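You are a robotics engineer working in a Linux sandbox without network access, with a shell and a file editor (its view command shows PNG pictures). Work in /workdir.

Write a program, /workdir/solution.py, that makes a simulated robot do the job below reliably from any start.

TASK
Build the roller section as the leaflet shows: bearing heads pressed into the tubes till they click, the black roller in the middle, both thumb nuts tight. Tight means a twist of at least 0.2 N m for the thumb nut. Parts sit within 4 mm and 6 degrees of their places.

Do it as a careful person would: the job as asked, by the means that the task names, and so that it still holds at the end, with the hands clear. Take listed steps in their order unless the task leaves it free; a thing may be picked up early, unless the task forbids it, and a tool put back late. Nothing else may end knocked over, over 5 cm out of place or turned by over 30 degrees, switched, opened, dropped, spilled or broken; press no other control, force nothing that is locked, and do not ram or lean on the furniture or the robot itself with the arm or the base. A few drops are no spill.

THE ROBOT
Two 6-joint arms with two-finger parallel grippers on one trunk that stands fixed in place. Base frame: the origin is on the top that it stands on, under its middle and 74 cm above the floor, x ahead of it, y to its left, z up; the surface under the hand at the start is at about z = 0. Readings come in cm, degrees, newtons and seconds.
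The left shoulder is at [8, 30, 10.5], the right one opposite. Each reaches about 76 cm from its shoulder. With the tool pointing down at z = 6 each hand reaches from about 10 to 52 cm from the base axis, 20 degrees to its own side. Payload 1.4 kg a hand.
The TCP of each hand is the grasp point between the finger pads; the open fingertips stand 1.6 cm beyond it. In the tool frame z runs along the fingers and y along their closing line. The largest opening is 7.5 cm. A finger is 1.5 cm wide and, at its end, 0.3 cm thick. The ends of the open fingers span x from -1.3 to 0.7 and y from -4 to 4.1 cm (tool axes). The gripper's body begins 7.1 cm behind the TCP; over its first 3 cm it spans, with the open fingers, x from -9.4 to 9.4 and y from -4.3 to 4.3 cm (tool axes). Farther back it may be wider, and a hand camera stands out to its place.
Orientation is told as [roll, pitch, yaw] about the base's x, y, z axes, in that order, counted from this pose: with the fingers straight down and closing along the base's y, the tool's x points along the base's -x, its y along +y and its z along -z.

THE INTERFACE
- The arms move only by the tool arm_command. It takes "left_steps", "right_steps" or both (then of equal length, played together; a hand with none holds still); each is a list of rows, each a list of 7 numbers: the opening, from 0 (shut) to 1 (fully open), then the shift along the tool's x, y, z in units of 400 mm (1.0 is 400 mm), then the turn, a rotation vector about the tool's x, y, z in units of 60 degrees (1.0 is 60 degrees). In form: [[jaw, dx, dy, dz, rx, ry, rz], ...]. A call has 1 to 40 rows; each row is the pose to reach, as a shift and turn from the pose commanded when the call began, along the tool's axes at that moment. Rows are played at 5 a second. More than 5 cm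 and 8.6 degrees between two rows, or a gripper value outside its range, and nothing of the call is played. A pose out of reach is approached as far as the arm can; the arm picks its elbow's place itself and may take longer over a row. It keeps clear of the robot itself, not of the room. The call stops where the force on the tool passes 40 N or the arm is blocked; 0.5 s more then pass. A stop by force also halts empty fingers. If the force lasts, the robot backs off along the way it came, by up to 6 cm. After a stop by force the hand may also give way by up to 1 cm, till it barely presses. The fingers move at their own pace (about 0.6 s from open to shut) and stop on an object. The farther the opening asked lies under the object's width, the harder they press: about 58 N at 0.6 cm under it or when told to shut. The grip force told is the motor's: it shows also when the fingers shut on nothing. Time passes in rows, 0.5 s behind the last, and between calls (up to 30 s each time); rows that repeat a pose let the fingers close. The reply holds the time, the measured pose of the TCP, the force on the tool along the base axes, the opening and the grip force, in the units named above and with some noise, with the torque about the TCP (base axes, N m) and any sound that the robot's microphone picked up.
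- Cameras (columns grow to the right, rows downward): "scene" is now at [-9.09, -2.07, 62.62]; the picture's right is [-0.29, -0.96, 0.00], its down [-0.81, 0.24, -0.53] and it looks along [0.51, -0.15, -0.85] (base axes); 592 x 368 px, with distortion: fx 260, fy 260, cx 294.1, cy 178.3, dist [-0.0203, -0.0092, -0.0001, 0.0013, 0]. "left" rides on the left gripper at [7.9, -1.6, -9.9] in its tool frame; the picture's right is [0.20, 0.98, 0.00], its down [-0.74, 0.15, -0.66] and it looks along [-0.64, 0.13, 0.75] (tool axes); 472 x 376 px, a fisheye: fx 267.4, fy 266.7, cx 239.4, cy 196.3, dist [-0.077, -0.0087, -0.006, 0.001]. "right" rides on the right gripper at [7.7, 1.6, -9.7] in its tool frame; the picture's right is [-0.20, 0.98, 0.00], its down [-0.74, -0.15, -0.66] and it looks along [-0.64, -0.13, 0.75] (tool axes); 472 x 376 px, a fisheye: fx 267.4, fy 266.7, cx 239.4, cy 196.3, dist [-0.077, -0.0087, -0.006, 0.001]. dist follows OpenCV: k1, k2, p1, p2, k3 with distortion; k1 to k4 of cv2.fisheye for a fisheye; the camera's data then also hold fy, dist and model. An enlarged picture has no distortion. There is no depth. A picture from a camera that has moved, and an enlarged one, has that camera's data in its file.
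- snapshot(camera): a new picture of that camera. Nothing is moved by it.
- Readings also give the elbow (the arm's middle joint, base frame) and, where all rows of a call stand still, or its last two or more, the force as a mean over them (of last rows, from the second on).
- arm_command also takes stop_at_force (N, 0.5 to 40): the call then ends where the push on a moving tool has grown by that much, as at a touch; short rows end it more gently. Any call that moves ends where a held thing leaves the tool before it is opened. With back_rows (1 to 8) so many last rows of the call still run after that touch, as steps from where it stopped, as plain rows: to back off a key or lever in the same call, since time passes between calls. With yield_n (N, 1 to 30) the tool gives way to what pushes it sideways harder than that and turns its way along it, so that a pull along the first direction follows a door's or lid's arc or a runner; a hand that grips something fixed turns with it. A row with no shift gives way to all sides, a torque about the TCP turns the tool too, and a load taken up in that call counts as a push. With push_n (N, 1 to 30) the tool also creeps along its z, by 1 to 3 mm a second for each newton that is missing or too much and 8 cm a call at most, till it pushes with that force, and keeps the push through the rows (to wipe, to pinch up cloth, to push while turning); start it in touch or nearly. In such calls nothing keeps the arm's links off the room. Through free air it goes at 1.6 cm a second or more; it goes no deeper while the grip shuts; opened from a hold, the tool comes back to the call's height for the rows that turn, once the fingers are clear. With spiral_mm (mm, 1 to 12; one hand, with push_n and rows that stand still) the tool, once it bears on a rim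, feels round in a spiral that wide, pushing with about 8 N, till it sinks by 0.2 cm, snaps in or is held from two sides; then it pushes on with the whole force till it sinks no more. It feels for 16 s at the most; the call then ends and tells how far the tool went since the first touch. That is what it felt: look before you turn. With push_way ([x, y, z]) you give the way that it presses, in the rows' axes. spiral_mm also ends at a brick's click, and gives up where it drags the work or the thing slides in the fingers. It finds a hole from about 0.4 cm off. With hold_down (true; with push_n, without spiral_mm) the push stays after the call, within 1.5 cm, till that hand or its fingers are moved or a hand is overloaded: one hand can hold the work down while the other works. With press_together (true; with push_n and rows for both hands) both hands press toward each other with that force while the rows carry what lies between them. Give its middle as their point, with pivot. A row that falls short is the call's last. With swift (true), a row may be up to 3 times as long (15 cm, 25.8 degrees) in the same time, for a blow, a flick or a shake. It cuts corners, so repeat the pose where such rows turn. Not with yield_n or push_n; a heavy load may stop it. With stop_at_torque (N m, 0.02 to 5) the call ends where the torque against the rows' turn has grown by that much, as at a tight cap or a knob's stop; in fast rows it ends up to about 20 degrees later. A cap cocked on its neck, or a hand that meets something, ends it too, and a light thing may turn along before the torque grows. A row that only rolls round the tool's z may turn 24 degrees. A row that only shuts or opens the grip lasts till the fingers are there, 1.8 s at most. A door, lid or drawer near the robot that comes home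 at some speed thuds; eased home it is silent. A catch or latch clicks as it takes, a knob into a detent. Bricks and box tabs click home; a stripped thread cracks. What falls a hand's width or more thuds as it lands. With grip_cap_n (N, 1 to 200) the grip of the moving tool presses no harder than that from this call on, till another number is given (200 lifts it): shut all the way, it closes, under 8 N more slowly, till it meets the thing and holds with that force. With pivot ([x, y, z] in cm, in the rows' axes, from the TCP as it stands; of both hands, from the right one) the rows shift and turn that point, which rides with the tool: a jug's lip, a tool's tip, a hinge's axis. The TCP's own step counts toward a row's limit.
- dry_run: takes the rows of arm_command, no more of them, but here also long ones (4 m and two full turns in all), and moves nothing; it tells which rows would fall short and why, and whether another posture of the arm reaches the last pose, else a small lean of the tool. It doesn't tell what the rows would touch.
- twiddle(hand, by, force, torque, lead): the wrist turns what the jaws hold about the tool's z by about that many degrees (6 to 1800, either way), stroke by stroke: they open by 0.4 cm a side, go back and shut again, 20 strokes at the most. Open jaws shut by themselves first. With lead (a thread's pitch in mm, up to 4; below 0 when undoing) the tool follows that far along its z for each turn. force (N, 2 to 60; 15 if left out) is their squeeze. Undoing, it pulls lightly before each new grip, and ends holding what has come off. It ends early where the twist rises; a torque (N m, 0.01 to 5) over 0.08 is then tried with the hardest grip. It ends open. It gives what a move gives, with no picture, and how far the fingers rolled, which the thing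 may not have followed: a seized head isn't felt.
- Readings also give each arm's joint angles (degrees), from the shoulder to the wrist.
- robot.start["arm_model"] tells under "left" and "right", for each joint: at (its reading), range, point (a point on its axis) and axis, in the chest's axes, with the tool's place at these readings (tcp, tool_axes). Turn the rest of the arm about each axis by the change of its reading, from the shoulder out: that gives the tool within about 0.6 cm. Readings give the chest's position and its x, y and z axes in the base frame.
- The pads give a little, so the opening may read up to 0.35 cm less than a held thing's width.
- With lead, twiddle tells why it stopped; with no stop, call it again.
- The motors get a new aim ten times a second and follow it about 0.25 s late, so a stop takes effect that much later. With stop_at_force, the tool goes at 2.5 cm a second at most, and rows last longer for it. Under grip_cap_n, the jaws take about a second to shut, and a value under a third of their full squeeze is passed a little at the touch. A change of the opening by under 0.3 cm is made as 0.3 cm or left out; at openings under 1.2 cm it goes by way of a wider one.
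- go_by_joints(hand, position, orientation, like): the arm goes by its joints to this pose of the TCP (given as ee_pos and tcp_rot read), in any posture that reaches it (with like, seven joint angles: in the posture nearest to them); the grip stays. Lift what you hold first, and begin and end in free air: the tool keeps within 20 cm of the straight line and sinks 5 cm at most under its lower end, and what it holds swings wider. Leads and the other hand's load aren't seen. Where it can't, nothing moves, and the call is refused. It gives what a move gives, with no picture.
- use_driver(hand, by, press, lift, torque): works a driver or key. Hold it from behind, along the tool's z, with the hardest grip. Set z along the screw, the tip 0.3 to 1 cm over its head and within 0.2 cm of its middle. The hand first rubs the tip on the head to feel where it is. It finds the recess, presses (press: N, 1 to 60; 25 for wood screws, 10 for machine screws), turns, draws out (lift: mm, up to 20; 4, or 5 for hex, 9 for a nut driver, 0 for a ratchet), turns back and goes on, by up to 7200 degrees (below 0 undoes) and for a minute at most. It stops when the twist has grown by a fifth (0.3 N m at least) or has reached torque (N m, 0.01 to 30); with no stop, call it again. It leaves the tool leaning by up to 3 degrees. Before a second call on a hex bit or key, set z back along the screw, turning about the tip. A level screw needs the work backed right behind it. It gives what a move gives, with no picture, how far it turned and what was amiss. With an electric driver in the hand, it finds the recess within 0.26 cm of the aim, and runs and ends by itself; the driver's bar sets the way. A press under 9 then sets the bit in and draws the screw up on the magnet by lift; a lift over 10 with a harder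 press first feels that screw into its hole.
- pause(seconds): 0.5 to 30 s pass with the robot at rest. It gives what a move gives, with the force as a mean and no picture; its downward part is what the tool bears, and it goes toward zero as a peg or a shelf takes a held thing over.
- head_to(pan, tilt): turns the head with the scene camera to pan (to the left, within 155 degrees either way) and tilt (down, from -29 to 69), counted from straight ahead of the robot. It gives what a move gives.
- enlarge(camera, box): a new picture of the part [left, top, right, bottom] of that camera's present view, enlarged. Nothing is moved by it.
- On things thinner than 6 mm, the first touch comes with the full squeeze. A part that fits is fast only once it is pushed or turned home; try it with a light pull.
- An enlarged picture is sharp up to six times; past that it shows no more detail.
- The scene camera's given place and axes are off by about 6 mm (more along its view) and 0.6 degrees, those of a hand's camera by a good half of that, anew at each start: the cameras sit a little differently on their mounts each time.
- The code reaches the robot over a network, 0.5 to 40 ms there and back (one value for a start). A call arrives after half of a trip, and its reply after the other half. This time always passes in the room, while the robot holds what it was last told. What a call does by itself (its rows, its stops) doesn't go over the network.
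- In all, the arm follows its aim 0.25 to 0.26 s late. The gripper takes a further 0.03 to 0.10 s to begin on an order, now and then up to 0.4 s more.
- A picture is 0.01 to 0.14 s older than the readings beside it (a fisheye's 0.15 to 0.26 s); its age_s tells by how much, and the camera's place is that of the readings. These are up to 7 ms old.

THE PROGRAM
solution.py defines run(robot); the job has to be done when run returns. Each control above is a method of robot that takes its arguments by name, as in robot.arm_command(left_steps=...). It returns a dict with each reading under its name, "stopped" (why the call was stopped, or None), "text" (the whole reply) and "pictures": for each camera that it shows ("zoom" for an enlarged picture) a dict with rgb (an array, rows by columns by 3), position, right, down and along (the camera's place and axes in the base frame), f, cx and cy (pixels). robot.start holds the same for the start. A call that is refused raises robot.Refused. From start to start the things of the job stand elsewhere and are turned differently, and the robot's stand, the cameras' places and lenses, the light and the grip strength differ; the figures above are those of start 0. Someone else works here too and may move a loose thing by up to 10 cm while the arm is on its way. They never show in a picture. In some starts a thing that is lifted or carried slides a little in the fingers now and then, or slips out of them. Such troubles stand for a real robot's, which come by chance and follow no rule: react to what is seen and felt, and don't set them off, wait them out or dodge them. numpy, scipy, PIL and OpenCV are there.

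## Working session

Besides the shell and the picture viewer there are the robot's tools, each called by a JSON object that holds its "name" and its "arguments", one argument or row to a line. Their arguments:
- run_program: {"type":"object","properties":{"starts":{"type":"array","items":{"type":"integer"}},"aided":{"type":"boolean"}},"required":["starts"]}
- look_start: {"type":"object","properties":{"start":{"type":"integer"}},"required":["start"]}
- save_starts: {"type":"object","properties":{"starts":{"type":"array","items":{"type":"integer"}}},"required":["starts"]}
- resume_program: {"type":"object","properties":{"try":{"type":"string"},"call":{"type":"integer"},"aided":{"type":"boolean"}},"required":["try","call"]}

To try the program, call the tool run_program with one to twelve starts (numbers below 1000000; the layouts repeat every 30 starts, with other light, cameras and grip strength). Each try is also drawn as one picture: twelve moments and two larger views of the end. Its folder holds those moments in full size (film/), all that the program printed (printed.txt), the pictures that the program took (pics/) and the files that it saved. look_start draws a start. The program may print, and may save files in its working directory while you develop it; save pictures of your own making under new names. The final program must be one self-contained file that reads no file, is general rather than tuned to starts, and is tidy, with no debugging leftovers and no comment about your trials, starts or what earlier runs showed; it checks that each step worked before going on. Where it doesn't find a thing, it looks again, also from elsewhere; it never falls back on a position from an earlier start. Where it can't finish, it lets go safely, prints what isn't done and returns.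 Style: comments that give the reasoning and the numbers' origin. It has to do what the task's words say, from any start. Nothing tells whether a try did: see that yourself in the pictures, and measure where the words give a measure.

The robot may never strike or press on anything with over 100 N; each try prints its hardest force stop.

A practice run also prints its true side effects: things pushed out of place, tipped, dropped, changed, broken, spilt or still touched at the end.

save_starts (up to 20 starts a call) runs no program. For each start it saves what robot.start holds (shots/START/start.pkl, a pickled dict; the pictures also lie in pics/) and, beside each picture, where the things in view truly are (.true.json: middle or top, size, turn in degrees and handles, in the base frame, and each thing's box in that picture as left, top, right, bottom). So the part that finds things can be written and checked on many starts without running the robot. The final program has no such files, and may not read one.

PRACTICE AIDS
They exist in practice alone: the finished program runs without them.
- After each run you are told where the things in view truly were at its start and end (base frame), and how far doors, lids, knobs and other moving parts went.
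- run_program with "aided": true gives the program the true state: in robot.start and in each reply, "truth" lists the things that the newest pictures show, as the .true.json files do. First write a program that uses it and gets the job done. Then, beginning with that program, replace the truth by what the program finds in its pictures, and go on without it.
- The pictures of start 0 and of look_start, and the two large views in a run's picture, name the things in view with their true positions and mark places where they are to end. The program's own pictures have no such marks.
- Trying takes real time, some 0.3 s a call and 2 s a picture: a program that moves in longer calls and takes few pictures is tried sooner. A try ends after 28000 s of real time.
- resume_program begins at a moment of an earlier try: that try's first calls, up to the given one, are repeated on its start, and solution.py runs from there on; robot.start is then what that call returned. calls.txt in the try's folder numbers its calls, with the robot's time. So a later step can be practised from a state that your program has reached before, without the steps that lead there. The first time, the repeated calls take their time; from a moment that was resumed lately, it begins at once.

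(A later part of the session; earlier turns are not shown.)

```bash
cd /workdir; cat src/p8*.py
```

```text
# ---------------------------------------------------------------- picking and placing

STAND_OFF = 5       # a hand stops this far before a grasp, looks, and then comes straight
LEEWAY = 1.2        # the fingers open at least this much wider than a thing
PAD_GIVE = .15      # the opening reads about this much less than a held thing's width
PADS_MIDDLE = .05   # the open fingers' ends span y from -4 to 4.1
LIFT = STUD_TOP - WALL_TOP + .5     # frees a part even from a stud


def backed(tool, by):
    return tool @ pose(-by * Z)


def squared(shape, grip):
    """A thing's pose in the tool frame once the pads have turned it flat against them and centred it."""
    facing = np.round(grip[1, :3]) if shape is GUIDE else unit(grip[1, :3] * (X + Y))
    grip = pose(turn=np.cross(grip[:3, :3] @ facing, Y)) @ grip
    return shifted(grip, (PADS_MIDDLE - grip[1, 3]) * Y)


def strain(q, slack):
    """How awkward postures are: best are joints in mid range and an elbow that is not stretched."""
    cost = (4 * np.maximum(1 - slack / (15 * DEG), 0) + (q[..., 4] / .9) ** 2 + (q[..., 5] / 2.2) ** 2
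            + np.maximum(-q[..., 2] / .3 - 1.5, 0))
    return np.where(slack > 4 * DEG, cost, np.inf)


class Goal:
    """Poses, any of which will do for a thing, and the arms that may bring it there from `lift` above.

    `drawback(arm, q, tools)` is a further cost of doing the work in some postures.
    """

    def __init__(self, poses, arms, lift, drawback=None, in_the_way=(), costs=0):
        self.poses, self.arms, self.lift = poses.reshape(-1, 4, 4), arms, lift
        self.drawback, self.in_the_way = drawback, list(in_the_way)
        self.costs = np.broadcast_to(costs, poses.shape[:-2]).ravel()


class Hands(Cell):
    """Getting things into a hand with a grasp that suits what is to be done, and putting them down."""

    def rate(self, arm, thing, goal, grasps=None):
        """For each grasp, the cost of the best of the goal's poses, and that pose."""
        grasps = grasps or thing.kind.grasps
        tools = goal.poses[:, None] @ grasps.poses
        q = arm.true.backward(tools)
        costs = np.full(q.shape[:2], np.inf)
        rows, columns = np.nonzero(arm.true.slack(q) > 4 * DEG)
        if len(rows):
            tools, q = tools[rows, columns], q[rows, columns]
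            back, above = (arm.true.backward(T) for T in (backed(tools, STAND_OFF), shifted(tools, goal.lift * Z)))
            cost = strain(q, np.min([arm.true.slack(each) for each in (q, back, above)], 0)) + goal.costs[rows]
            cost += arm.dislike(q) + (goal.drawback(arm, q, tools) if goal.drawback else 0)
            best = np.argsort(cost)[:min(3500, np.isfinite(cost).sum())]
            obstacles = self.surroundings(arm.held, thing) + goal.in_the_way
            least_room = max(.1 - .15 * self.setbacks, -.5)     # a finger that brushes something is better than giving up
            for width in set(grasps.widths):
                some, room = best[grasps.widths[columns[best]] == width], 1.2
                for postures, wider in ((q, LEEWAY), (back, LEEWAY), (q, 0)):
                    room = np.minimum(room, arm.room(postures[some], obstacles, width + wider, far=1.2))
                    some, room = some[room > least_room], room[room > least_room]
                costs[rows[some], columns[some]] = cost[some] + 3 * (1.2 - room) ** 2
        return costs.min(0) + grasps.costs, goal.poses[costs.argmin(0)]

    def rate_held(self, arm, goal):
        grasp = Grasps([inverse(arm.grip)], [arm.held_width + PAD_GIVE], [0])
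        costs, poses = self.rate(arm, arm.held, goal, grasp)
        return costs[0], poses[0]

    def lying(self, thing, T=None):
        return Goal((thing.T if T is None else T) @ thing.kind.turns, self.arms, 3)

    def move(self, arm, tool):
        self.travel(arm, arm.true.backward(tool))

    # Looking closely.

    def locate(self, view, thing, cov):
        """Correct a thing's pose by a hand's view, if that shows it; a round thing keeps its turn about its axis."""
        sight = self.sight(view, thing, cov)
        twins = [other for other in self.all_of(thing.shape) if other is not thing]
        if not sight.clear or any(norm(twin.T[:3, 3] - sight.T[:3, 3]) < 1.5 for twin in twins):
            return False
        thing.T = sight.T if thing.shape is GUIDE else nearest_turn(sight.T, thing.T)
        holder = self.holder(thing)
        if holder:
            holder.grip = inverse(holder.tool()) @ thing.T
        return True

    def check_grip(self, arm, view=None):
        """See how a thing sits in the fingers: square to the pads, but perhaps slid or turned between them."""
        thing = arm.held
        if arm.has_lost():
            raise Setback(f'the {thing.name} has left the fingers')
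        arm.grip, lever = squared(thing.shape, arm.grip), np.eye(6)
        thing.T = arm.tool() @ arm.grip
        lever[:3, 3:] = np.cross(np.eye(3), arm.tool()[:3, 3] - thing.T[:3, 3])     # it turns about the pads
        self.locate(view or self.close_up(arm, thing.skin()), thing,
                    lever @ spread((.5, .08, .5), (.7, 8, .7), arm.tool()) @ lever.T)

    def find_again(self, thing):
        """Look from above for a thing that is not where it was; someone may have moved it by 10 cm."""
        self.lose(thing)
        found = self.look_around(thing.shape, [thing.middle()])
        if not found:
            self.decoys.append(thing)
            raise Setback(f'the {thing.name} is not where it was seen')
        self.things[self.things.index(found)], thing.T = thing, found.T

    def in_stock(self, *shapes):
        """The known parts of some shapes; if there are none, all of the top is searched."""
        for shape in shapes:
            if not self.all_of(*shapes) and shape in self.missing:
                for arm in self.arms:
                    self.free(arm)
                self.take_stock()
                if not self.all_of(shape) and not self.look_around(shape, LOOKOUTS):
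                    self.decoys = []        # one of them may have been the real thing after all
                    self.find_missing(self.survey(), [shape], SURE - .2)
        if not self.all_of(*shapes):
            raise Setback(f'no {KINDS[shapes[0]].name} is in sight')
        return self.all_of(*shapes)

    # Single moves.

    def widest(self, arm, tool, width, thing):
        """The widest opening that leaves the fingers room."""
        q, obstacles = arm.true.backward(tool[None]), self.obstacles(arm, thing)
        openings = np.minimum(width + np.array([2.4, 1.8, LEEWAY]), OPEN)
        return openings[np.argmax([arm.room(q, obstacles, opening, far=.6)[0] for opening in openings])]

    def take(self, arm, thing, grasp, width):
        """From the stand-off, close the fingers on a thing."""
        tool = thing.T @ grasp
        arm.opening = self.widest(arm, tool, width, thing)
        arm.slide(backed(tool, 2.8))
        arm.settle(backed(tool, 2.8), within=.25, tries=2)
        arm.slide(tool, .15)
        arm.settle(tool, within=.15, tries=3, upright=1)
        arm.jaws(0)
        note('  took', thing.name, arm.width(), width, gap(arm.tool(), tool)[:3])
        if abs(arm.width() + PAD_GIVE - width) > .4:
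            self.let_go(arm, thing, width)
            raise Setback(f'the fingers missed the {thing.name}')
        arm.held, arm.held_width, arm.grip = thing, arm.width(), squared(thing.shape, inverse(arm.tool()) @ thing.T)

    def let_go(self, arm, thing, width=None):
        """Open and draw back along the fingers."""
        arm.held = None
        arm.relax()
        arm.jaws(self.widest(arm, arm.tool(), width or arm.held_width + PAD_GIVE, thing))
        arm.draw_off(-STAND_OFF * arm.tool()[:3, 2])

    def pick(self, arm, thing, uses):
        """Pick a thing up with the grasp that is best now and, by the costs `uses`, later.

        If it lies too far from where it was thought to be, the hand stays empty and its pose is corrected.
        """
        costs, poses = self.rate(arm, thing, self.lying(thing))
        best = np.argmin(costs + uses)
        grasp = thing.kind.grasps.only([best])
        thing.T = planned = poses[best]
        note('pick', arm.hand, thing.name, thing.middle(), costs[best], uses[best], grasp.poses[0][:3, 3], grasp.poses[0][:3, 2])
        arm.opening = min(grasp.widths[0] + 3.5, OPEN)
        self.move(arm, backed(planned @ grasp.poses[0], STAND_OFF))
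        large = thing.shape.size > 10       # a survey tells the turn of a large thing well, but not where it ends
        if not self.locate(self.close_up(arm, thing.skin()), thing,
                           spread((.7, .7, 1.3), 4, thing.T) if large else spread(.7, 10)):
            return self.find_again(thing)
        moved = norm(thing.skin() - carry(planned, thing.shape.skin)).max()
        if moved < .5 or moved < 2 and self.rate(arm, thing, Goal(thing.T, [arm], 3), grasp)[0][0] < costs[best] + 2.5:
            self.take(arm, thing, grasp.poses[0], grasp.widths[0])
            arm.draw_off(LIFT * Z, .15)
            self.check_grip(arm)

    def hover(self, arm, goal):
        """Carry what a hand holds to above the goal's best pose, and return that pose."""
        cost, T = self.rate_held(arm, goal)
        if np.isinf(cost):
            raise Setback(f'the {arm.held.name} cannot be set down as it is held')
        note('hover', arm.hand, arm.held.name, cost, T[:3, 3], T[:3, 2], (T @ inverse(arm.grip))[:3, 2])
        self.move(arm, shifted(T, goal.lift * Z) @ inverse(arm.grip))
        return T

    def lower(self, arm, goal):
        """Set what a hand holds down on the top or in a cradle, and keep hold of it."""
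        T = self.hover(arm, goal)
        self.check_grip(arm)
        ends = carry(arm.grip, arm.held.shape.ends)
        arm.slide(shifted(T, 1.2 * Z) @ inverse(arm.grip), .15)
        arm.settle(shifted(T, .8 * Z) @ inverse(arm.grip), ends, within=.2, tries=3)
        arm.slide(shifted(T, -.25 * Z) @ inverse(arm.grip), .1)       # the top's height is known to about that

    def put_down(self, arm, goal):
        self.lower(arm, goal)
        self.let_go(arm, arm.held)

    def plan_meeting(self, giver, taker, uses):
        """The giver's posture, and the taker's grasp and width, for passing a thing over; None if there is none."""
        thing = giver.held
        grasps, turns = thing.kind.grasps, thing.kind.turns
        choices = RANDOM.permutation(np.argwhere(np.tile(np.isfinite(uses), (len(turns), 1))))[:900]
        holds, widths = turns[choices[:, 0]] @ grasps.poses[choices[:, 1]], grasps.widths[choices[:, 1]]
        fist, room = Cloud(giver.true.hand_balls(giver.width() + LEEWAY / 2)), np.ones(len(holds))
        for i, (hold, width) in enumerate(zip(holds, widths)):
            balls = taker.true.hand_balls(width + LEEWAY / 2)
            room[i] = min((fist.distance(carry(giver.grip @ hold, balls[:, :3])) - balls[:, 3]).min(), 1)
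        costs = uses[choices[:, 1]] + 4 * (1 - room) ** 2
        keep = np.flatnonzero(room > .25)[np.argsort(costs[room > .25])][:200]
        # The hands meet between the arms, high enough to be clear of all that stands on the top.
        first = RANDOM.uniform(*(giver.true.limits + (15 * DEG, -15 * DEG)).T, (150000, 6))
        tools = giver.true.forward(first)
        near = (np.abs(tools[:, :3, 3] - (27, 0, 19)) < (10, 10, 4)).all(1) & (tools[:, 2, 2] < .2)
        first, tools = first[near][:500], tools[near][:500]
        second = taker.true.backward(tools[:, None] @ giver.grip @ holds[keep])
        total = strain(first, giver.true.slack(first))[:, None] + strain(second, taker.true.slack(second)) + costs[keep]
        obstacles = self.surroundings(thing)
        for i, j in zip(*np.unravel_index(np.argsort(total, None)[:min(150, np.isfinite(total).sum())], total.shape)):
            mine, theirs = (np.array([q, arm.true.backward(backed(arm.true.forward(q), STAND_OFF))])
                            for arm, q in ((giver, first[i]), (taker, second[i, j])))
            links = giver.limbs(first[i], 0)[1:]
            if (min(giver.true.slack(mine).min(), taker.true.slack(theirs).min()) > 8 * DEG
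                    and giver.room(mine, obstacles, None, thing.shape, giver.grip).min() > 2
                    and taker.room(theirs, obstacles + links, widths[keep[j]]).min() > 1.8):
                note('hand over', giver.hand, thing.name, total[i, j], room[keep[j]], first[i] / DEG, second[i, j] / DEG, holds[keep[j]][:3, 3], holds[keep[j]][:3, 2])
                return first[i], holds[keep[j]], widths[keep[j]]
        return None

    def hand_over(self, giver, uses):
        """Pass a thing to the other hand in the air, if that can take it with a grasp of finite `uses`."""
        thing, taker = giver.held, self.other(giver)
        meeting = self.plan_meeting(giver, taker, uses)
        if meeting is None:
            return False
        q, hold, width = meeting
        self.travel(giver, q)
        self.check_grip(giver)
        giver.busy, taker.opening = True, min(width + 3.5, OPEN)
        self.move(taker, backed(thing.T @ hold, STAND_OFF))
        self.locate(self.close_up(taker, thing.skin()), thing, spread(.4, 2))
        self.take(taker, thing, hold, width)
        giver.busy, giver.held = False, None
        taker.push(0 * Z)       # it takes up the weight
        self.let_go(giver, thing)
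        self.check_grip(taker)
        return True

    # Choosing the moves.

    def spots(self, room, radii, count):
        """Bare places on the top, best those at the given distances from the left and right arms' feet."""
        spots = self.bare[self.bare[:, 3] > room, :3]
        for thing in self.things + self.fixtures:
            if not self.holder(thing):
                spots = spots[thing.distance(spots + Z) > room]
        costs = sum((norm(spots - arm.true.foot[:3, 3]) - radius) ** 2 for arm, radius in zip(self.arms, radii))
        chosen = []
        for spot in spots[np.argsort(costs)]:
            if len(chosen) < count and all(norm(spot - other) > 3.5 for other in chosen):
                chosen.append(spot)
        return chosen

    def rests(self, thing, uses=None):
        """Where to put a thing down so that it can be picked up for a use, given by its costs by arm and grasp.

        A rest that does not lead to the use at once counts 25; of these, the most upright is a step toward it.
        """
        others = self.surroundings(thing)

        def vacant(T):
            skin = carry(T, thing.shape.skin)
            return all(other.distance(skin).min() > (-.4 if other in self.all_of(BOARD) else .8) for other in others)

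        places = [(resting(thing.shape, way, spot, 0), cost) for spot in self.spots(3.5, (33, 33), 4)
                  for ways, cost in thing.kind.rests for way in ways]
        places = [(T, cost) for T, cost in places if vacant(T)]
        if thing.shape in STEEL + BLACK:
            for cradle in [board.T @ T for board in self.all_of(BOARD) for T in board.cradles]:
                for flip in FLIPS:
                    places += [(T, 0) for T in cradle @ flip @ pose(np.outer((0, -1.5, 1.5), Z)) if vacant(T)][:1]
        if not places:
            raise Setback(f'there is no place to put the {thing.name}')
        costs = [cost + min([25] + [(self.rate(arm, thing, self.lying(thing, T))[0] + use).min()
                                    for arm, use in (uses or {}).items()]) for T, cost in places]
        return Goal(np.array([T for T, _ in places])[:, None] @ thing.kind.turns, self.arms, 3, costs=np.c_[costs])

    def free(self, arm):
        if arm.held:
            self.put_down(arm, self.rests(arm.held))

    def regrasp(self, holder, uses):
        """Bring a held thing nearer to a use, by way of the other hand or of the top."""
        thing, other = holder.held, self.other(holder)
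        rest = self.rests(thing, uses)
        cost = self.rate_held(holder, rest)[0]
        if other in uses and not other.held and cost > uses[other].min() + 12 and self.hand_over(holder, uses[other]):
            return
        if np.isfinite(cost):
            return self.put_down(holder, rest)
        self.free(other)
        if not self.hand_over(holder, self.rate(other, thing, rest)[0]):
            raise Setback(f'the {thing.name} cannot be turned')

    def fetch(self, thing, goal, pick=True):
        """Get a thing into a hand that can bring it to the goal, and return that arm.

        Without `pick` it is only made to lie so that one grasp serves both ends.
        """
        costs = {arm: self.rate(arm, thing, goal)[0] for arm in goal.arms}
        least = np.min(list(costs.values()))
        if np.isinf(least):
            raise Setback(f'no hand can bring the {thing.name} to its place')
        for limit in least + np.arange(3, 9, .5):       # the longer it takes, the poorer a grasp will do
            uses = {arm: np.where(cost < limit, cost, np.inf) for arm, cost in costs.items()}
            holder = self.holder(thing)
            if holder:
                if holder in uses and self.rate_held(holder, goal)[0] < limit + 1:
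                    return holder
                self.regrasp(holder, uses)
                continue
            picks = {arm: self.rate(arm, thing, self.lying(thing))[0] for arm in self.arms}
            if np.isinf(list(picks.values())).all():
                self.find_again(thing)      # seen from close by it may lie otherwise, or be something else
                raise Setback(f'no hand can get at the {thing.name}')
            if all(np.isinf(picks[arm] + use).all() for arm, use in uses.items()):
                rest = self.rests(thing, uses)
                uses = {arm: np.minimum(self.rate(arm, thing, rest)[0], 40) for arm in self.arms}
            elif not pick:
                return None
            arm = min(uses, key=lambda arm: (picks[arm] + uses[arm]).min())
            if arm.held:
                self.free(arm)
            else:
                self.pick(arm, thing, uses[arm])
        raise Setback(f'the {thing.name} could not be fetched')

    def handiest(self, shape, goal):
        """The loose thing of a shape that is in a hand, or else easiest to bring to a goal."""
        things = self.in_stock(shape)
        uses = {arm: np.minimum(self.rate(arm, things[0], goal)[0], 30) for arm in goal.arms}
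        return min(things, key=lambda thing: -1 if self.holder(thing) else min(
            (self.rate(arm, thing, self.lying(thing))[0] + use).min() for arm, use in uses.items()))

    def withdraw(self):
        """After a setback, take the hands out of whatever they are in, the upper one first."""
        for arm in sorted(self.arms, key=lambda arm: -arm.tool()[2, 3]):
            arm.busy = arm.aim_sure = False
            if arm.held and arm.has_lost():
                self.lose(arm.held)
                arm.held = None
            arm.relax()
            with suppress(Setback):     # if one hand is stuck, the other may make room for it
                if arm.held:
                    arm.draw_off(LIFT * Z)
                elif arm.room(arm.q()[None], self.obstacles(arm))[0] < 2:
                    arm.jaws(max(arm.opening, arm.width() + LEEWAY * (arm.opening == 0)))
                    arm.draw_off(-STAND_OFF * arm.tool()[:3, 2])
```

```bash
cd /workdir; cat src/p7*.py
```

```text
# ---------------------------------------------------------------- the work place

FLAT_DOUBT = spread(.8, (.7, .7, 2))
# What a survey looks for, large and telling things first: the ways each may lie, a match's doubt, and the floor.
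SOUGHT = {BLOCK: ([pose()], spread((.7, .7, .1), .3), BOARD_TOP),
          **{shape: (KINDS[shape].ways, KINDS[shape].doubt, BOARD_TOP / 2)
             for shape in (*BLACK[::-1], *STEEL[::-1], GUIDE, HEAD, NUT)},
          BOARD: (attitudes((0,), 1, rolls=range(0, 180, 3)), FLAT_DOUBT, 0)}
LOOKOUTS = [(x, y, 0) for x in (38, 20) for y in (25, -35, -5, 45, -55)]


def blocks(*boxes):
    return Thing(Shape([box(*ranges) for ranges in boxes], pitch=9), pose())


class Cell:
    """The robot, its calibration and what it knows of the things before it."""

    def __init__(self, robot):
        self.robot, self.reply = robot, robot.start
        self.left, self.right = self.arms = [Arm(self, hand) for hand in ('left', 'right')]
        self.frame, self.things, self.decoys = None, [], []
        self.missing = [BLOCK, BLACK[0]] + 2 * [STEEL[0], GUIDE, NUT, BOARD] + 6 * [HEAD]
        self.fixtures = [Thing(Shape([rod(4.5, (0, 60))], pitch=9), pose())]      # the camera's mast
        self.fixtures += [Thing(Shape([box((-4.5, 4.5), (-11, 11), (0, 1 + BERTH))], pitch=9), arm.read.foot)
                          for arm in self.arms]
        # Till the top has been seen, all of it counts as full, and its far side as walled off.
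        self.leaflet = blocks(((52, 70), (-60, 60), (0, 30)))
        self.clutter, self.bare = [blocks(((15, 56), (-60, 60), (0, 7)))], np.zeros((0, 4))
        self.scene, self.scene_lens = None, None
        self.moved, self.heard, self.setbacks = False, '', 0

    def call(self, name, **arguments):
        try:
            reply = getattr(self.robot, name)(**arguments)
        except self.robot.Refused as refusal:
            raise Setback(f'{name} was refused: {refusal}') from refusal
        self.heard += reply.get('heard') or ''
        if 'left_ee_pos' in reply:
            self.reply, self.moved = reply, name != 'pause'
            for arm in self.arms:
                arm.sense()
        return reply

    def recover_aims(self):
        """A stop of one arm sets the aims of both anew."""
        reply = self.call('pause', seconds=.6)
        for arm in self.arms:
            arm.recover_aim(reply)

    def other(self, arm):
        return self.right if arm is self.left else self.left

    def holder(self, thing):
        return next((arm for arm in self.arms if arm.held is thing), None)

    def all_of(self, *shapes):
        return [thing for thing in self.things if thing.shape in shapes]

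    def surroundings(self, *but):
        return [thing for thing in self.things + self.fixtures + self.clutter + [self.leaflet] if thing not in but]

    def body(self, arm):
        return arm.limbs(arm.q(), arm.width())

    def obstacles(self, arm, *but):
        return self.surroundings(arm.held, *but) + self.body(self.other(arm))

    def balls(self):
        return np.vstack([arm.balls() for arm in self.arms])

    def travel(self, arm, q, margin=2.):
        """Go to a posture; the other arm, unless it is at work, first makes way if it is near."""
        other = self.other(arm)
        if not other.busy and arm.room(q[None], self.body(other), far=12, top=False)[0] < 10:
            other.park()
        arm.travel(q, margin)

    # Pictures.

    def look(self, arm, box=None):
        """A view by the hand's camera, enlarged if a box is given."""
        if self.moved:
            self.call('pause', seconds=.5)      # a picture is up to 0.26 s old, and the arm 0.25 s late
        if box is None:
            picture = self.call('snapshot', camera=arm.hand)['pictures'][arm.hand]
        else:
            picture = self.call('enlarge', camera=arm.hand, box=[int(c) for c in box])['pictures']['zoom']
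        return View(picture, arm.camera(), self.balls())

    def close_up(self, arm, points, margin=1.3):
        """A view of some points by the hand's camera, enlarged as far as they allow."""
        local = carry(inverse(arm.camera()), points)
        pixels = arm.lens.pixels(local)
        pixels = pixels[arm.lens.covers(pixels)]
        if not len(pixels):
            return self.look(arm)
        half = (pixels.max(0) - pixels.min(0)) / 2 + margin * arm.lens.focal / norm(local).mean()
        half = np.maximum(half, max(half.max() * .6, 35))
        corners = np.clip((pixels.max(0) + pixels.min(0)) / 2 + np.outer((-1, 1), half), 0, arm.lens.size)
        return self.look(arm, None if half.max() > 150 else corners.ravel())

    def survey(self):
        """The whole top, four times enlarged, with both arms out of the way."""
        if self.scene is None:
            self.call('head_to', pan=0, tilt=55)
            picture = self.call('snapshot', camera='scene')['pictures']['scene']
            self.scene, self.scene_lens = camera_pose(picture), Lens(picture)
        for arm in sorted(self.arms, key=lambda arm: -arm.tool()[2, 3]):
            arm.park()
        corners = np.array([(x, y, z) for x in (14, 52) for y in (-60, 48) for z in (0, 6)])
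        pixels = self.scene_lens.pixels(carry(inverse(self.scene), corners))
        left, top = (pixels.min(0) + pixels.max(0)) / 2 - (2 * 142, 88)
        tiles = [self.call('enlarge', camera='scene', box=[u, v, u + 146, v + 92])['pictures']['zoom']
                 for u in range(int(np.clip(left, 0, 20)), 450, 142) for v in (int(top), int(top) + 88)]
        return View(stitched(tiles), self.scene, self.balls())

    def vantages(self, arm, points, distances, slant, share=1.):
        """Postures in which the hand's camera shows a share of some points, at most `slant` off the vertical."""
        low, high = (arm.true.limits + (8 * DEG, -8 * DEG)).T
        q = RANDOM.uniform(np.maximum(low, np.array([-90, -20, -60, -70, -60, -110]) * DEG),
                           np.minimum(high, np.array([90, 70, 70, 110, 60, 110]) * DEG), (100000, 6))
        eyes = arm.true.forward(q) @ arm.true.mount
        toward = eyes[:, :3, 3] - points.mean(0)
        keep = (norm(toward) > distances[0]) & (norm(toward) < distances[1]) & (angle(toward, Z) < slant)
        local = carry(inverse(eyes[keep]), points)
        pixels = arm.lens.pixels(local)
        # The hand fills the picture's lower part.
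        q = q[keep][(arm.lens.covers(pixels) & (local[..., 2] > 5) & (pixels[..., 1] < 225)).mean(1) >= share][:400]
        return q[arm.room(q, self.surroundings(arm.held), far=5) > 4]

    # Keeping track of things.

    def sight(self, view, thing, cov, enough=.9):
        """A thing's pose in a view. Unless enough edges match near its known pose, a wider range is tried too."""
        others = [other for other in self.things if other is not thing]
        sight = fit(view, thing.shape, thing.T, cov, others)
        for wider, penalty in ((1, 0), (9, .07), (9, .07)):
            if sight.edges < enough:
                rival = fit(view, thing.shape, thing.T, wider * cov, others)
                sight = rival if rival.score - penalty > sight.score else sight
        note('  sight', thing.name, sight.edges, sight.colour, sight.count,
             gap(sight.T, thing.T)[:3], angle(sight.T[:3, 2], thing.T[:3, 2]) / DEG, true_error(thing, sight.T))
        return sight

    def drift(self, view, thing):
        """How far across the line of sight a survey has a thing from its known pose; infinite if it is not there.

        The frame and the boards stand on the top, which tells their distance; so their poses are corrected.
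        """
        flat = thing is self.frame or thing.shape is BOARD
        sight = self.sight(view, thing, spread(.3, 1 if thing.shape.size > 10 else 4))
        if sight.edges < .55 if flat else sight.score < SURE - .1:      # the long edges alone make up half
            return np.inf
        ends = np.array([thing.shape.low, thing.shape.high]) if flat else thing.shape.ends
        drift = norm(view.project(sight.T, ends) - view.project(thing.T, ends)).max() / view.scale(thing.T)
        if flat and drift > .2:
            thing.T = laid_flat(sight.T, view.T[:3, 3])
        return drift

    def lose(self, thing):
        self.things.remove(thing)
        self.missing.append(thing.shape)

    def take_stock(self):
        """See in a survey whether all is where it is thought to be, and look for what is not."""
        view, first = self.survey(), self.frame is None
        if first or np.isinf(self.drift(view, self.frame)):
            self.find_frame(view)
        if first:
            leaning = [spin(Z, yaw * DEG) @ spin(Y, LEAFLET_LEAN * DEG) for yaw in range(-15, 16, 2)]
            for foot in find(view, LEAFLET_FOOT, leaning, 1, self.things, spread((1, 1, .15), (.3, .5, 2)), 0):
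                self.leaflet = Thing(LEAFLET, foot.T) if foot.score > SURE - .2 else self.leaflet
        for thing in list(self.things):
            in_view = not self.holder(thing) and view.shows(thing.T, thing.shape.skin, []).mean() > .7
            if thing is not self.frame and in_view and self.drift(view, thing) > (9 if thing.shape is BOARD else .8):
                self.lose(thing)
        found = self.find_missing(view, SOUGHT)
        if first:
            level(view, [self.frame] + self.all_of(BOARD), self.things + [self.leaflet])
            self.scene = view.T
        for thing in [self.frame] + self.all_of(BOARD):
            thing.T = laid_flat(thing.T, view.T[:3, 3])
        for thing in found:
            if thing.kind:
                set_down(thing, view.T[:3, 3], self.all_of(BOARD))
            if thing.shape in STEEL + BLACK:
                self.note_cradle(thing)
        if not any(arm.held for arm in self.arms):      # a loaded hand hides some of the top
            self.map_top(view)

    def note_cradle(self, tube):
        """A tube that lies level on a board has not rolled off, so it lies in a cradle."""
        for board in self.all_of(BOARD):
            T = inverse(board.T) @ tube.T
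            if (abs(T[2, 2]) < .1 and (np.abs(T[:3, 3] - (BOARD_TOP + TUBE_RADIUS) * Z) < (*BOARD.high[:2], .5)).all()
                    and all(norm(T[:3, 3] - cradle[:3, 3]) > 4 for cradle in board.cradles)):
                board.cradles.append(T)

    def find_frame(self, view):
        """Its x axis is to point away from the left arm; once it holds parts, they tell its ends apart."""
        shape = self.frame.shape if self.frame else FRAME
        found = find(view, shape, attitudes((0,), 1, rolls=range(0, 180 if shape is FRAME else 360, 3)), 1, [], FLAT_DOUBT, FEET)
        if not found or found[0].score < SURE - .1:
            raise Setback('the frame is not in sight')
        if shape is FRAME and found[0].T[:3, 0] @ (1, -.3, 0) < 0:
            found[0].T = found[0].T @ spin(Z, np.pi)
        self.things = found + [thing for thing in self.things if thing is not self.frame]
        self.frame = found[0]
        note('frame', self.frame.score, self.frame.T[:3, 3], self.frame.T[:3, 0])

    def find_missing(self, view, shapes, least=SURE):
        """Search a view for the missing things of some shapes; returns those found."""
        found = []
        for shape in shapes:
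            if shape in self.missing:
                ways, doubt, floor = SOUGHT[shape]
                decoys = [decoy for decoy in self.decoys if decoy.shape is shape]
                known = self.things + decoys + [self.leaflet] * (self.leaflet.shape is LEAFLET)
                for thing in find(view, shape, ways, self.missing.count(shape), known, doubt, floor):
                    note('found', thing.name, thing.score, thing.middle(), true_error(thing) if thing.kind else '')
                    if thing.score > least:
                        self.missing.remove(shape)
                        self.things.append(thing)
                        found.append(thing)
        return found

    def look_around(self, shape, places):
        """Search for a missing part from above, with a hand's camera, at one place after the other."""
        for place in np.array(places, float):
            arm = min(self.arms, key=lambda arm: norm(place - arm.true.foot[:3, 3]) + 25 * bool(arm.held))
            patch = place + 9 * circle(8)
            postures = self.vantages(arm, patch, (24, 34), 40 * DEG)
            if len(postures):
                self.travel(arm, postures[norm(postures - arm.q()).argmin()])
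                view, found = self.close_up(arm, patch, 4), None
                for thing in self.find_missing(view, [shape]):
                    set_down(thing, view.T[:3, 3], self.all_of(BOARD))
                    found = thing
                if found:
                    return found
        return None

    def map_top(self, view):
        """Note where the top is bare, and fill what is neither bare nor known with balls, as low heaps."""
        points = np.dstack([GRID, 0 * GRID[..., 0]])[::2, ::2]
        pixels = view.project(pose(), points)
        bare = view.sample(view.colours['top'], pixels) & view.lens.covers(pixels)
        heaped = ~bare & (points[..., 0] > 12)
        heaped[heaped] = view.shows(pose(), points[heaped], self.things + [self.leaflet], near=True)
        room, height = (2 * GRID_STEP * cv2.distanceTransform(np.uint8(mask), cv2.DIST_L2, 5)
                        for mask in (cv2.medianBlur(np.uint8(bare), 3), heaped))
        self.bare = np.dstack([points, room])[::4, ::4].reshape(-1, 4)
        heaps = np.dstack([points, np.minimum(height - .5, 6)])[::3, ::3].reshape(-1, 4)
        kept = np.zeros((1, 4))
        for ball in heaps[np.argsort(-heaps[:, 3])][:np.sum(heaps[:, 3] > 1)]:
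            if (norm(kept[:, :3] - ball[:3]) - .7 * kept[:, 3]).min() > 0:
                kept = np.vstack([kept, ball])
        self.clutter = [Cloud(kept[side]) for side in (kept[:, 1] > 0, kept[:, 1] <= 0) if side.any()]

    # Calibration.

    def calibrate(self, arm, count=8):
        """Find an arm's errors from pictures that its camera takes of the frame, whose pose is known."""
        frame, records, doubt = self.frame, [], np.diag(ARM_DOUBT ** 2)

        def misplaced(errors, motors, way, seen):
            arm.set_errors(errors)
            q = motors + arm.bend(motors + errors[:6], way)
            return gap(arm.true.forward(q) @ arm.true.mount @ seen, frame.T)

        def residuals(errors):
            weights, *rest = map(np.array, zip(*records))
            return np.r_[errors / ARM_DOUBT, np.einsum('nij,nj->ni', weights, misplaced(errors, *rest)).ravel()]

        arm.set_errors(0 * ARM_DOUBT)
        for q in self.viewpoints(arm, count):
            arm.travel(q, 3.5)
            view, errors, motors = self.look(arm), arm.errors, arm.motors
            effect = slopes(lambda e: misplaced(e, motors, arm.way, inverse(view.T) @ frame.T), errors)
            cov = 1.5 * effect @ doubt @ effect.T + spread(.15, .3)
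            others = [thing for thing in self.things if thing is not frame]
            sight = max((fit(view, FRAME, frame.T, cov, others) for _ in range(3)), key=lambda sight: sight.score)
            sight = fit(view, FRAME, sight.T, spread(1, 3), others, search=False)
            note('cal', arm.hand, sight.edges, sight.count, gap(sight.T, frame.T))
            if sight.edges > .55:
                # Beyond the fit, the joints' play leaves about 0.04 cm and 0.1 degrees unexplained.
                weight = np.linalg.inv(np.linalg.cholesky(sight.cov + spread(.04, .1)))
                records.append((weight, motors, arm.way, inverse(view.T) @ sight.T))
                solved = least_squares(residuals, errors, loss='soft_l1', x_scale=ARM_DOUBT, max_nfev=12)
                errors, doubt = solved.x, np.linalg.inv(solved.jac.T @ solved.jac)
            arm.set_errors(errors)
        note('errors', arm.hand, errors / np.r_[[DEG] * 6, [1] * 3, [DEG] * 3, [1] * 3, [DEG] * 3], solved.fun[len(errors):].std())
        if len(records) < count - 2 or solved.fun[len(errors):].std() > 2:
            raise Setback(f'the {arm.hand} camera\'s pictures of the frame do not agree')
        if self.drift(self.survey(), frame) > .25:
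            raise Setback('the frame was moved while it was looked at')
        arm.calibrated = True

    def viewpoints(self, arm, count):
        """Postures with the frame in clear view that together tell most about the arm's errors."""
        corners = np.array([(x, y, WALL_TOP) for x in (-FRAME_END, -4, 4, FRAME_END) for y in (-WALL_OUT, WALL_OUT)])
        q = self.vantages(arm, carry(self.frame.T, corners), (18, 36), 58 * DEG, .75)
        if len(q) < count:
            raise Setback(f'the {arm.hand} camera cannot be brought to look at the frame')
        seen = inverse(arm.true.forward(q) @ arm.true.mount) @ self.frame.T

        def misplaced(errors):
            arm.set_errors(errors)
            return gap(arm.true.forward(q + arm.bend(q, 0)) @ arm.true.mount @ seen, self.frame.T)

        errors = arm.errors
        effects = slopes(misplaced, errors) * ARM_DOUBT / np.r_[[.06] * 3, [.15 * DEG] * 3][:, None]
        arm.set_errors(errors)
        known, chosen = np.eye(len(errors)), []
        for _ in range(count):
            gains = np.linalg.slogdet(known + np.swapaxes(effects, 1, 2) @ effects)[1]
            gains[chosen] = 0
            chosen.append(gains.argmax())
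            known += effects[chosen[-1]].T @ effects[chosen[-1]]
        tour = [arm.q()]
        while chosen:
            chosen.sort(key=lambda i: -np.abs(q[i] - tour[-1]).max())
            tour.append(q[chosen.pop()])
        return tour[1:]
```

```bash
cd /workdir; cat src/p6*.py src/p5b*.py
```

```text
# ---------------------------------------------------------------- driving an arm

# Each joint acts as a spring toward its aim; the force readings give the stiffness (N m per radian).
STIFFNESS = np.array([80, 80, 80, 10, 10, 10])
# How far a joint comes to rest behind its aim, unloaded and per N m that it bears, and how much that scatters.
FRICTION, LOAD_FRICTION = np.array([[.35, .1, .45, .45, .55, .6], [0, .27, .12, .5, .7, 0]]) * DEG
SCATTER = .13 * DEG
# How far a link trails its motor, and how far it sags per N m.
PLAY, SAG = np.array([[.17, .03, .01, .04, .06, .06], [0, .08, 0, .45, .55, 0]]) * DEG
HAND_WEIGHT, HAND_MIDDLE = 10, (-4.4, 0, -10)
# What is unknown about an arm, as standard deviations: the joints' zeros, the foot's place and tilt, and the
# camera's place and turn on its mount.
ARM_DOUBT = np.r_[np.array([.7, .7, .6, 3.5, 2, 3.5]) * DEG, 1.4, .6, .5, np.array([.3, 1.1, .01]) * DEG,
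                  .35, .35, .7, np.full(3, .3 * DEG)]
BERTH = 4.5     # the robot's own guard keeps about this much farther from its feet and long links than they reach
JOINT_SETS = (np.arange(64)[:, None] >> np.arange(6)) % 2


class Cloud:
    """Balls as an obstacle."""

    def __init__(self, balls):
        self.balls = balls

    def bounds(self):
        return (self.balls[:, :3] - self.balls[:, 3:]).min(0), (self.balls[:, :3] + self.balls[:, 3:]).max(0)

    def distance(self, points):
        parts = np.array_split(points, 1 + len(points) // 5000)     # to spare memory
        return np.concatenate([(cdist(part, self.balls[:, :3]) - self.balls[:, 3]).min(1) for part in parts])


class Limb(Cloud):
    """A part of the other arm."""


class Arm:
    """One arm, driven by its true joint angles: its errors, friction and load are allowed for here."""

    def __init__(self, cell, hand):
        self.cell, self.hand = cell, hand
        self.side = 1 if hand == 'left' else -1
        self.read = Chain(cell.reply, hand)
        self.lens = Lens(cell.reply['pictures'][hand])
        self.set_errors(0 * ARM_DOUBT)
        self.motors = self.aim = self.read.backward(Chain.tool_reading(cell.reply, hand))
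        self.aim_sure = False
        self.way = np.zeros(6)          # the side of its play on which each motor stands, -1 to 1
        self.trim = np.zeros(6)         # the part of the load that is not accounted for, as an angle
        self.opening = OPEN
        self.calibrated = False
        self.shunned = []               # postures that it has failed to get to
        self.busy = False               # holding something for the other hand to work on
        self.held, self.held_width, self.grip = None, 0, np.eye(4)

    def set_errors(self, errors):
        self.errors, self.true = errors, copy.copy(self.read)
        self.true.foot = nudged(self.read.foot, errors[6:12])
        self.true.mount = self.read.mount @ pose(errors[12:15], errors[15:])
        self.true.limits = self.read.limits + errors[:6, None]

    def sense(self):
        motors = self.read.backward(Chain.tool_reading(self.cell.reply, self.hand))
        self.motors, self.way = motors, np.clip(self.way + (motors - self.motors) / PLAY, -1, 1)
        if self.held:
            self.held.T = self.tool() @ self.grip

    def load(self, q):
        """Joint torques that bear what the hand holds."""
        if self.held is None:
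            return 0 * q
        return self.true.torques(q, carry(self.grip, self.held.shape.middle[None])[0], self.held.kind.weight * Z)

    def burden(self, q):
        """Joint torques that bear the hand with its load; the robot itself allows for the hand alone."""
        return self.true.torques(q, HAND_MIDDLE, HAND_WEIGHT * Z) + self.load(q)

    def bend(self, q, way):
        """True joint angles less read ones."""
        return self.errors[:6] - way * PLAY - SAG * self.burden(q)

    def q(self):
        return self.motors + self.bend(self.motors + self.errors[:6], self.way)

    def tool(self):
        return self.true.forward(self.q())

    def camera(self):
        return self.tool() @ self.true.mount

    def width(self):
        return self.cell.reply[self.hand + '_grip_width']

    def has_lost(self):
        return self.width() < self.held_width - .5

    def balls(self):
        return self.true.balls(self.q(), self.width())

    def limbs(self, q, width):
        """The arm as the other one has to see it: the fingers, the palm, the wrist, and the long links."""
        parts = np.split(self.true.balls(q, width), np.cumsum([2 * len(FINGER), len(PALM) + len(self.true.stalk), 4]))
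        return [Limb(part) for part in parts[:3]] + [Limb(parts[3] + (0, 0, 0, BERTH))]

    def dislike(self, q):
        """A cost of postures near those that it has failed to get to, so that the next plan differs."""
        return sum((8 * np.exp(-(norm((q - bad) * (1, 1, 1, 1, 1, .5)) / .6) ** 2) for bad in self.shunned), 0 * q[..., 0])

    def friction(self, q):
        return FRICTION + LOAD_FRICTION * np.abs(self.burden(q))

    def aims(self, path, force, point=0 * Z):
        """The aims under which the arm follows a finely sampled path, and the joints' ways along it.

        On the way, a point of the tool frame is to exert a force.
        """
        ways = [self.way]
        for step in np.diff(path, axis=0):
            ways.append(np.clip(ways[-1] + step / (.06 * DEG), -1, 1))
        ways = np.array(ways)
        pull = ways * self.friction(path) + self.trim + (self.load(path) + self.true.torques(path, point, force)) / STIFFNESS
        return path - self.bend(path, ways) + pull, ways

    def within_limits(self, aims):
        return np.clip(aims, *(self.read.limits + (.3 * DEG, -.3 * DEG)).T)

    def command(self, aims, swift=False):
        """Play one row for each aim; returns why the arm stopped early, if it did."""
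        aims = self.within_limits(aims)
        for part in np.split(aims, range(40, len(aims), 40)):
            steps = inverse(self.read.forward(self.aim)) @ self.read.forward(part)
            rows = np.c_[np.full(len(part), self.opening / OPEN), steps[:, :3, 3] / 40, rotvec(steps[:, :3, :3]) / (60 * DEG)]
            reply = self.cell.call('arm_command', swift=swift, **{self.hand + '_steps': rows.tolist()})
            self.aim = part[-1]
            stop = reply['stopped'] or ('fell short' if 'as far as the arm can' in reply['text'] else None)
            if stop:
                self.cell.recover_aims()
                self.shunned += [self.aim + self.errors[:6]] * (stop == 'fell short')
                return stop
        return None

    def recover_aim(self, reply):
        """Estimate the aim from readings at rest: the force read is the joints' pull toward their aims."""
        force = reply.get(self.hand + '_mean force', reply[self.hand + '_contact_force'])
        pull = self.read.torques(self.motors, 0 * Z, np.array(force), np.array(reply[self.hand + '_moment']))
        self.aim, self.aim_sure = self.motors - pull / STIFFNESS, False

    def renew_aim(self):
        """Make the aim exactly known again, by the one call that takes an absolute pose. Only in free air."""
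        aim = self.within_limits(self.aim)
        T = self.read.forward(aim)
        like = np.insert((aim * self.read.signs + STRETCHED) / DEG, 2, 0)
        turn = Rotation.from_matrix(T[:3, :3] * (-1, 1, -1)).as_euler('xyz', degrees=True)
        try:
            self.cell.call('go_by_joints', hand=self.hand, position=T[:3, 3].tolist(), orientation=turn.tolist(),
                           like=like.tolist())
            self.aim, self.aim_sure = aim, True
        except Setback:
            pass        # the estimate serves till the next chance

    def drive(self, aims, pace=1.):
        """Go through aims, easing in and out; pace 1 is 4.5 cm or 8 degrees a row."""
        aims = refined(np.vstack([self.aim, aims]))
        steps = gap(*(self.read.forward(part) for part in (aims[1:], aims[:-1])))
        effort = np.r_[0, np.cumsum(np.maximum(norm(steps[:, :3]) / 4.5, norm(steps[:, 3:]) / (8 * DEG)) + 1e-9)]
        count = int(np.ceil(effort[-1] / pace + 1.3))
        speeds = np.minimum(np.minimum(np.arange(1, count + 1) * .5, np.arange(count, 0, -1) * .37), 1)
        marks = np.r_[np.cumsum(speeds) / speeds.sum(), 1] * effort[-1]
        stop = self.command(np.stack([np.interp(marks, effort, column) for column in aims.T], 1), swift=pace > 1)
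        if stop:
            raise Setback(f'the {self.hand} arm stopped: {stop}')

    def follow(self, path, pace=1., force=0 * Z):
        """Go through true joint angles."""
        aims, ways = self.aims(refined(path), force)
        self.drive(aims, pace)
        self.way = np.where(np.abs(path - path[-1]).max(0) > 2 * DEG, ways[-1], self.way)
        self.sense()

    def line(self, goal, start=None):
        """True joint angles along the straight line to a tool pose."""
        start = self.tool() if start is None else start
        step = gap(goal, start)
        count = int(max(norm(step[:3]) / .5, norm(step[3:]) / (2 * DEG))) + 2
        return self.true.backward(nudged(start, np.outer(np.linspace(0, 1, count), step)))

    def slide(self, goal, pace=.3):
        path = self.line(goal)
        if self.true.slack(path).min() < -DEG:
            raise Setback(f'the {self.hand} arm does not reach')
        self.follow(path, pace)

    def draw_off(self, by, pace=.2):
        """Shift the hand straight, as far of the way as the arm reaches."""
        path = self.line(shifted(self.tool(), by))
        path = path[np.logical_and.accumulate(self.true.slack(path) > -DEG)]
        if len(path) > 1:
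            self.follow(path, pace)

    def settle(self, goal, points=np.zeros((1, 3)), within=.07, tries=6, upright=.4):
        """Bring some points of the tool frame to where the goal has them; returns the miss in cm.

        Each joint that moves adds its scatter, so as few as serve are moved. The others' aims are put in the
        middle of their friction, where they stay still. Height counts by the factor `upright`.
        """
        def miss(q):
            T = self.true.forward(q)
            apart = (carry(goal, points) - carry(T, points)) * (1, 1, upright) / np.sqrt(len(points))
            return np.r_[apart.ravel(), 3.5 * gap(goal, T)[3:]]

        urge = np.zeros(6)
        for attempt in range(tries + 1):
            q, before = self.q(), self.motors
            error = miss(q)
            note('   settle', norm(error), gap(goal, self.tool())[:3])
            if norm(error) < within or attempt == tries or not norm(error) < 4:
                return norm(error)
            effects = -slopes(miss, q) * JOINT_SETS[1:, None]
            steps = np.linalg.solve(np.swapaxes(effects, 1, 2) @ effects + np.eye(6), (error @ effects)[..., None])
            left = ((error - (effects @ steps)[..., 0]) ** 2).sum(1) + .6 * SCATTER ** 2 * (effects ** 2).sum((1, 2))
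            step = steps[left.argmin(), :, 0]
            way = np.sign(step)
            urge = np.where(urge * way > 0, urge, 0)
            step += np.abs(way) * (way - self.way) * PLAY
            pull = way * self.friction(q) + self.load(q) / STIFFNESS
            aim = before + step + pull + self.trim + urge - way * SCATTER
            stop = self.command(np.array([aim, aim]))
            if stop:
                raise Setback(f'the {self.hand} arm stopped: {stop}')
            moved = way * (self.motors - before) > .08 * DEG
            self.trim += moved * .4 * (aim - self.motors - pull - self.trim)
            urge = np.where(moved, urge / 2, urge + way * .17 * DEG)

    def jaws(self, opening):
        self.opening = float(np.clip(opening, 0, OPEN))
        self.command(np.array([self.aim] * 2))

    def relax(self):
        """Stop pushing, so that the hand stays where it is when its fingers open."""
        self.trim = 0 * self.trim
        with suppress(Setback):     # after a stop it no longer pushes either
            self.drive(self.motors[None], .5)

    def push(self, force, point=0 * Z):
        """Aim so that a point of the tool frame exerts a force where it is; returns why the arm stopped, if it did."""
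        aim = self.aims(self.q()[None], force, point)[0][0]
        return self.command(self.aim + np.outer((.35, .7, 1, 1), aim - self.aim))

    def room(self, q, obstacles, width=None, held=None, grip=None, far=3., top=True):
        """For each posture, the least distance from the arm and what it carries to the obstacles and the top."""
        if not len(q):
            return np.zeros(0)
        balls = self.true.balls(q, self.width() if width is None else width)[:, :-3]    # the shoulder stays put
        fingers, hand = 2 * len(FINGER), len(self.true.hand_balls(0))
        balls[:, fingers:, 3] += .4         # all but the fingers is known less well
        links = slice(hand + 4, balls.shape[1])
        if held is not None:
            skin = carry(self.true.forward(q) @ grip, held.skin[::1 + len(held.skin) // 150])
            balls = np.hstack([balls, np.dstack([skin, np.full(skin.shape[:2], .1)])])
        room = np.full(len(q), float(far))
        if top:
            some = balls[:, np.r_[:fingers:3, fingers:hand, links.stop:balls.shape[1]:3]]
            local = carry(inverse(self.true.frames(q)[1]), some[..., :3])
            to_upper_arm = norm(local - np.clip(local, -3, 22) * Z) - some[..., 3] - BERTH - 1
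            room = np.min([room, (balls[..., 2] - balls[..., 3]).min(1), to_upper_arm.min(1)], 0)
        for obstacle in obstacles:
            low, high = obstacle.bounds()
            radii = balls[..., 3].copy()
            radii[:, links] += BERTH * isinstance(obstacle, Limb)
            reach = radii[..., None] + far
            rows, columns = np.nonzero(((balls[..., :3] > low - reach) & (balls[..., :3] < high + reach)).all(-1))
            if len(rows):
                np.minimum.at(room, rows, obstacle.distance(balls[rows, columns, :3]) - radii[rows, columns])
        return room

    def route(self, goal, margin=2.):
        """A path to a posture that keeps a margin, or near its ends as much as they leave.

        Random postures are joined into a road map; only the legs of the shortest way are tested.
        """
        obstacles = self.cell.obstacles(self)
        load = (self.held.shape, self.grip) if self.held else (None, None)

        def room(q):
            return self.room(q, obstacles, None, *load, far=margin + .1)

        nodes = ends = np.array([self.q(), goal])
        tools, allowed = self.true.forward(ends), room(ends) - .25

        def clear(q):
            away = norm(self.true.forward(q)[:, None, :3, 3] - tools[:, :3, 3])
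            return room(q) > np.minimum((allowed + .07 * margin * np.maximum(away - 1, 0)).min(1), margin)

        def passable(a, b):
            fine = refined(nodes[[a, b]], 1.5 * DEG)
            return all(clear(part).all() for part in (fine[3::6], fine) if len(part))

        # The plain detour is to rise from both ends and swing the waist at that height.
        risen = self.true.backward(shifted(tools, np.outer((3, 7, 12, 20), Z)[:, None]))
        swung = np.dstack([risen[:, ::-1, :1], risen[..., 1:]])
        tested = {}
        for scatter in (0, .1, .2, .3, .45, .6, .8, 1.1):
            # Random ones lift the hand more often than not: the shoulder and elbow turn back.
            noise = RANDOM.normal(size=(40, 6)) * (.4, .4, .4, .7, .6, .6) + (0, -.4, -.3, 0, 0, 0)
            vias = ends[0] + RANDOM.beta(.3, .3, (40, 1)) * (ends[1] - ends[0]) + scatter * noise
            vias = vias if scatter else np.vstack([*risen, *swung])
            vias = np.clip(vias[np.isfinite(vias).all(1)], *(self.true.limits + (5 * DEG, -5 * DEG)).T)
            nodes = np.vstack([nodes, vias[clear(vias)]])
            costs = cdist(nodes, nodes) + .05
            for leg, free in tested.items():
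                costs[leg] = costs[leg[::-1]] = costs[leg] if free else np.inf
            for _ in range(80):
                before, stops = dijkstra(costs, indices=1, return_predecessors=True)[1], [0]
                while before[stops[-1]] >= 0:
                    stops.append(before[stops[-1]])
                if stops[-1] != 1:
                    break
                for leg in zip(stops, stops[1:]):
                    if leg not in tested:
                        tested[leg] = passable(*leg)
                    if not tested[leg]:
                        costs[leg] = costs[leg[::-1]] = np.inf
                        break
                else:
                    return nodes[stops]
        if margin < 1:
            self.shunned.append(goal)
            raise Setback(f'no free way for the {self.hand} arm')
        return self.route(goal, .6 * margin)

    def travel(self, goal, margin=2.):
        if not self.aim_sure:
            self.renew_aim()
        self.trim = 0 * self.trim
        self.follow(self.route(goal, margin), .7 if self.held else 1.)

    def park(self):
        """Swing out sideways, clear of the scene camera's view; a loaded hand stays over the top."""
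        goal = np.array([(10 if self.held else 105) * self.side, 15, -5, 62, 0, 0]) * DEG
        if norm(self.q() - goal) > 10 * DEG:
            self.travel(goal, 3.)


def refined(path, step=.5 * DEG):
    """A path through joint angles with further points, so that no joint moves more than a step between two."""
    legs = [np.linspace(a, b, int(np.abs(b - a).max() / step) + 2)[1:] for a, b in zip(path, path[1:])]
    return np.vstack([path[:1], *legs])


# ---------------------------------------------------------------- the loose parts and how to hold them

class Grasps:
    """Tool poses in a thing's frame, with the thing's width there and how poor a hold each gives."""

    def __init__(self, poses, widths, costs):
        self.poses, self.widths, self.costs = np.array(poses), np.array(widths), np.array(costs)

    def only(self, keep):
        return Grasps(self.poses[keep], self.widths[keep], self.costs[keep])


def grasps_on(shape, seats, tilts):
    """Grasps across the z axis at seats (z, width, roll, cost), where no other step of the shape is in the way.

    Tilt 0 comes from +z; a positive tilt lowers the camera's side. A narrow thing may be held nearer to the
    fingertips, which are 1.6 cm beyond the TCP; these have to pass the axis of a round one.
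    """
    rows, depths = [], np.array([0, .35, .7, 1, 1.3] + [1.6, 2] * (not shape.round.any()))
    for z, width, roll, cost in seats:
        finger = FINGER + (0, width / 2 + .03, 0, 0)
        balls = np.vstack([finger, finger * (1, -1, 1, 1), PALM + (0, 0, 0, .5)])
        for tilt in tilts:
            poses = spin(Z, roll * DEG) @ pose(z * Z, (180 - tilt) * DEG * Y) @ pose(np.outer(-depths, Z))
            free = (shape.distance(carry(poses @ pose(.25 * Z), balls[:, :3])) > balls[:, 3]).all(1)
            rows += [(poses[i], width, cost + .8 * depths[i] ** 2) for i in np.flatnonzero(free)[:1 if width > 4.8 else None]]
    return Grasps(*zip(*rows))


class Kind:
    """A sort of loose part: its weight, the ways it may lie, its turns onto itself about z, and its grasps.

    `rests` are the ways in which it may be put down on the bare top, each with a cost if it could roll.
    """

    def __init__(self, name, shape, weight, ways, rests, seats, tilts, turn_step=15):
        self.name, self.weight, self.ways, self.rests = name, weight, ways, rests
        self.turns = spin(Z, np.arange(0, 360, turn_step) * DEG)
        self.grasps = grasps_on(shape, seats, tilts)
        self.doubt = spread((.7, .7, .6), 3 if shape.size > 10 else 11)     # of a match in the survey


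ALL_ROUND = np.arange(-170, 181, 10)
ACROSS = ALL_ROUND[np.abs(np.abs(ALL_ROUND) - 90) <= 40]
FLIPS = spin(X, np.array([0, np.pi]))
HEAD_WEIGHT = .3
KINDS = {
    HEAD: Kind('bearing head', HEAD, HEAD_WEIGHT, attitudes((0, 35, 77, 132, 180), 30),
               [([pose()], 0), (attitudes((77,), 90), 8)],
               [(1.75, 2 * AXLE_RADIUS, 0, 0), (FLANGE / 2, 5, 0, 1), (-.8, 4.48, 0, 1)], ALL_ROUND),
    NUT: Kind('thumb nut', NUT, .1, attitudes(range(0, 181, 30), 30),
              [([pose()], 0), (attitudes((90,), 90), 8)], [(1.25, 2 * NUT_RADIUS, 0, 0)], ALL_ROUND),
    GUIDE: Kind('side guide', GUIDE, 1., attitudes((90,), 3, 180, (0, 90)), [(attitudes((90,), 45, 180), 0)],
                [(z, width, roll, (z / 5) ** 2) for z in (-6, -3.75, -2, 0, 2, 3.75, 6)
                 for width, roll in ((1.8, 0), (2.4, 90))], ACROSS, 180)}
for name, shapes, weight in (('steel tube', STEEL, 2.9), ('black tube', BLACK, 1.5)):
    for heads, shape in enumerate(shapes):
        KINDS[shape] = Kind(name, shape, weight + heads * HEAD_WEIGHT, attitudes((90, 0), 5, 360 if heads == 1 else 180),
                            [(attitudes((90,), 90), 6)],
                            [(z, 2 * TUBE_RADIUS, 0, (z / 3.5) ** 2) for z in np.arange(-4.5, 5, 1.5)], ACROSS)
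```

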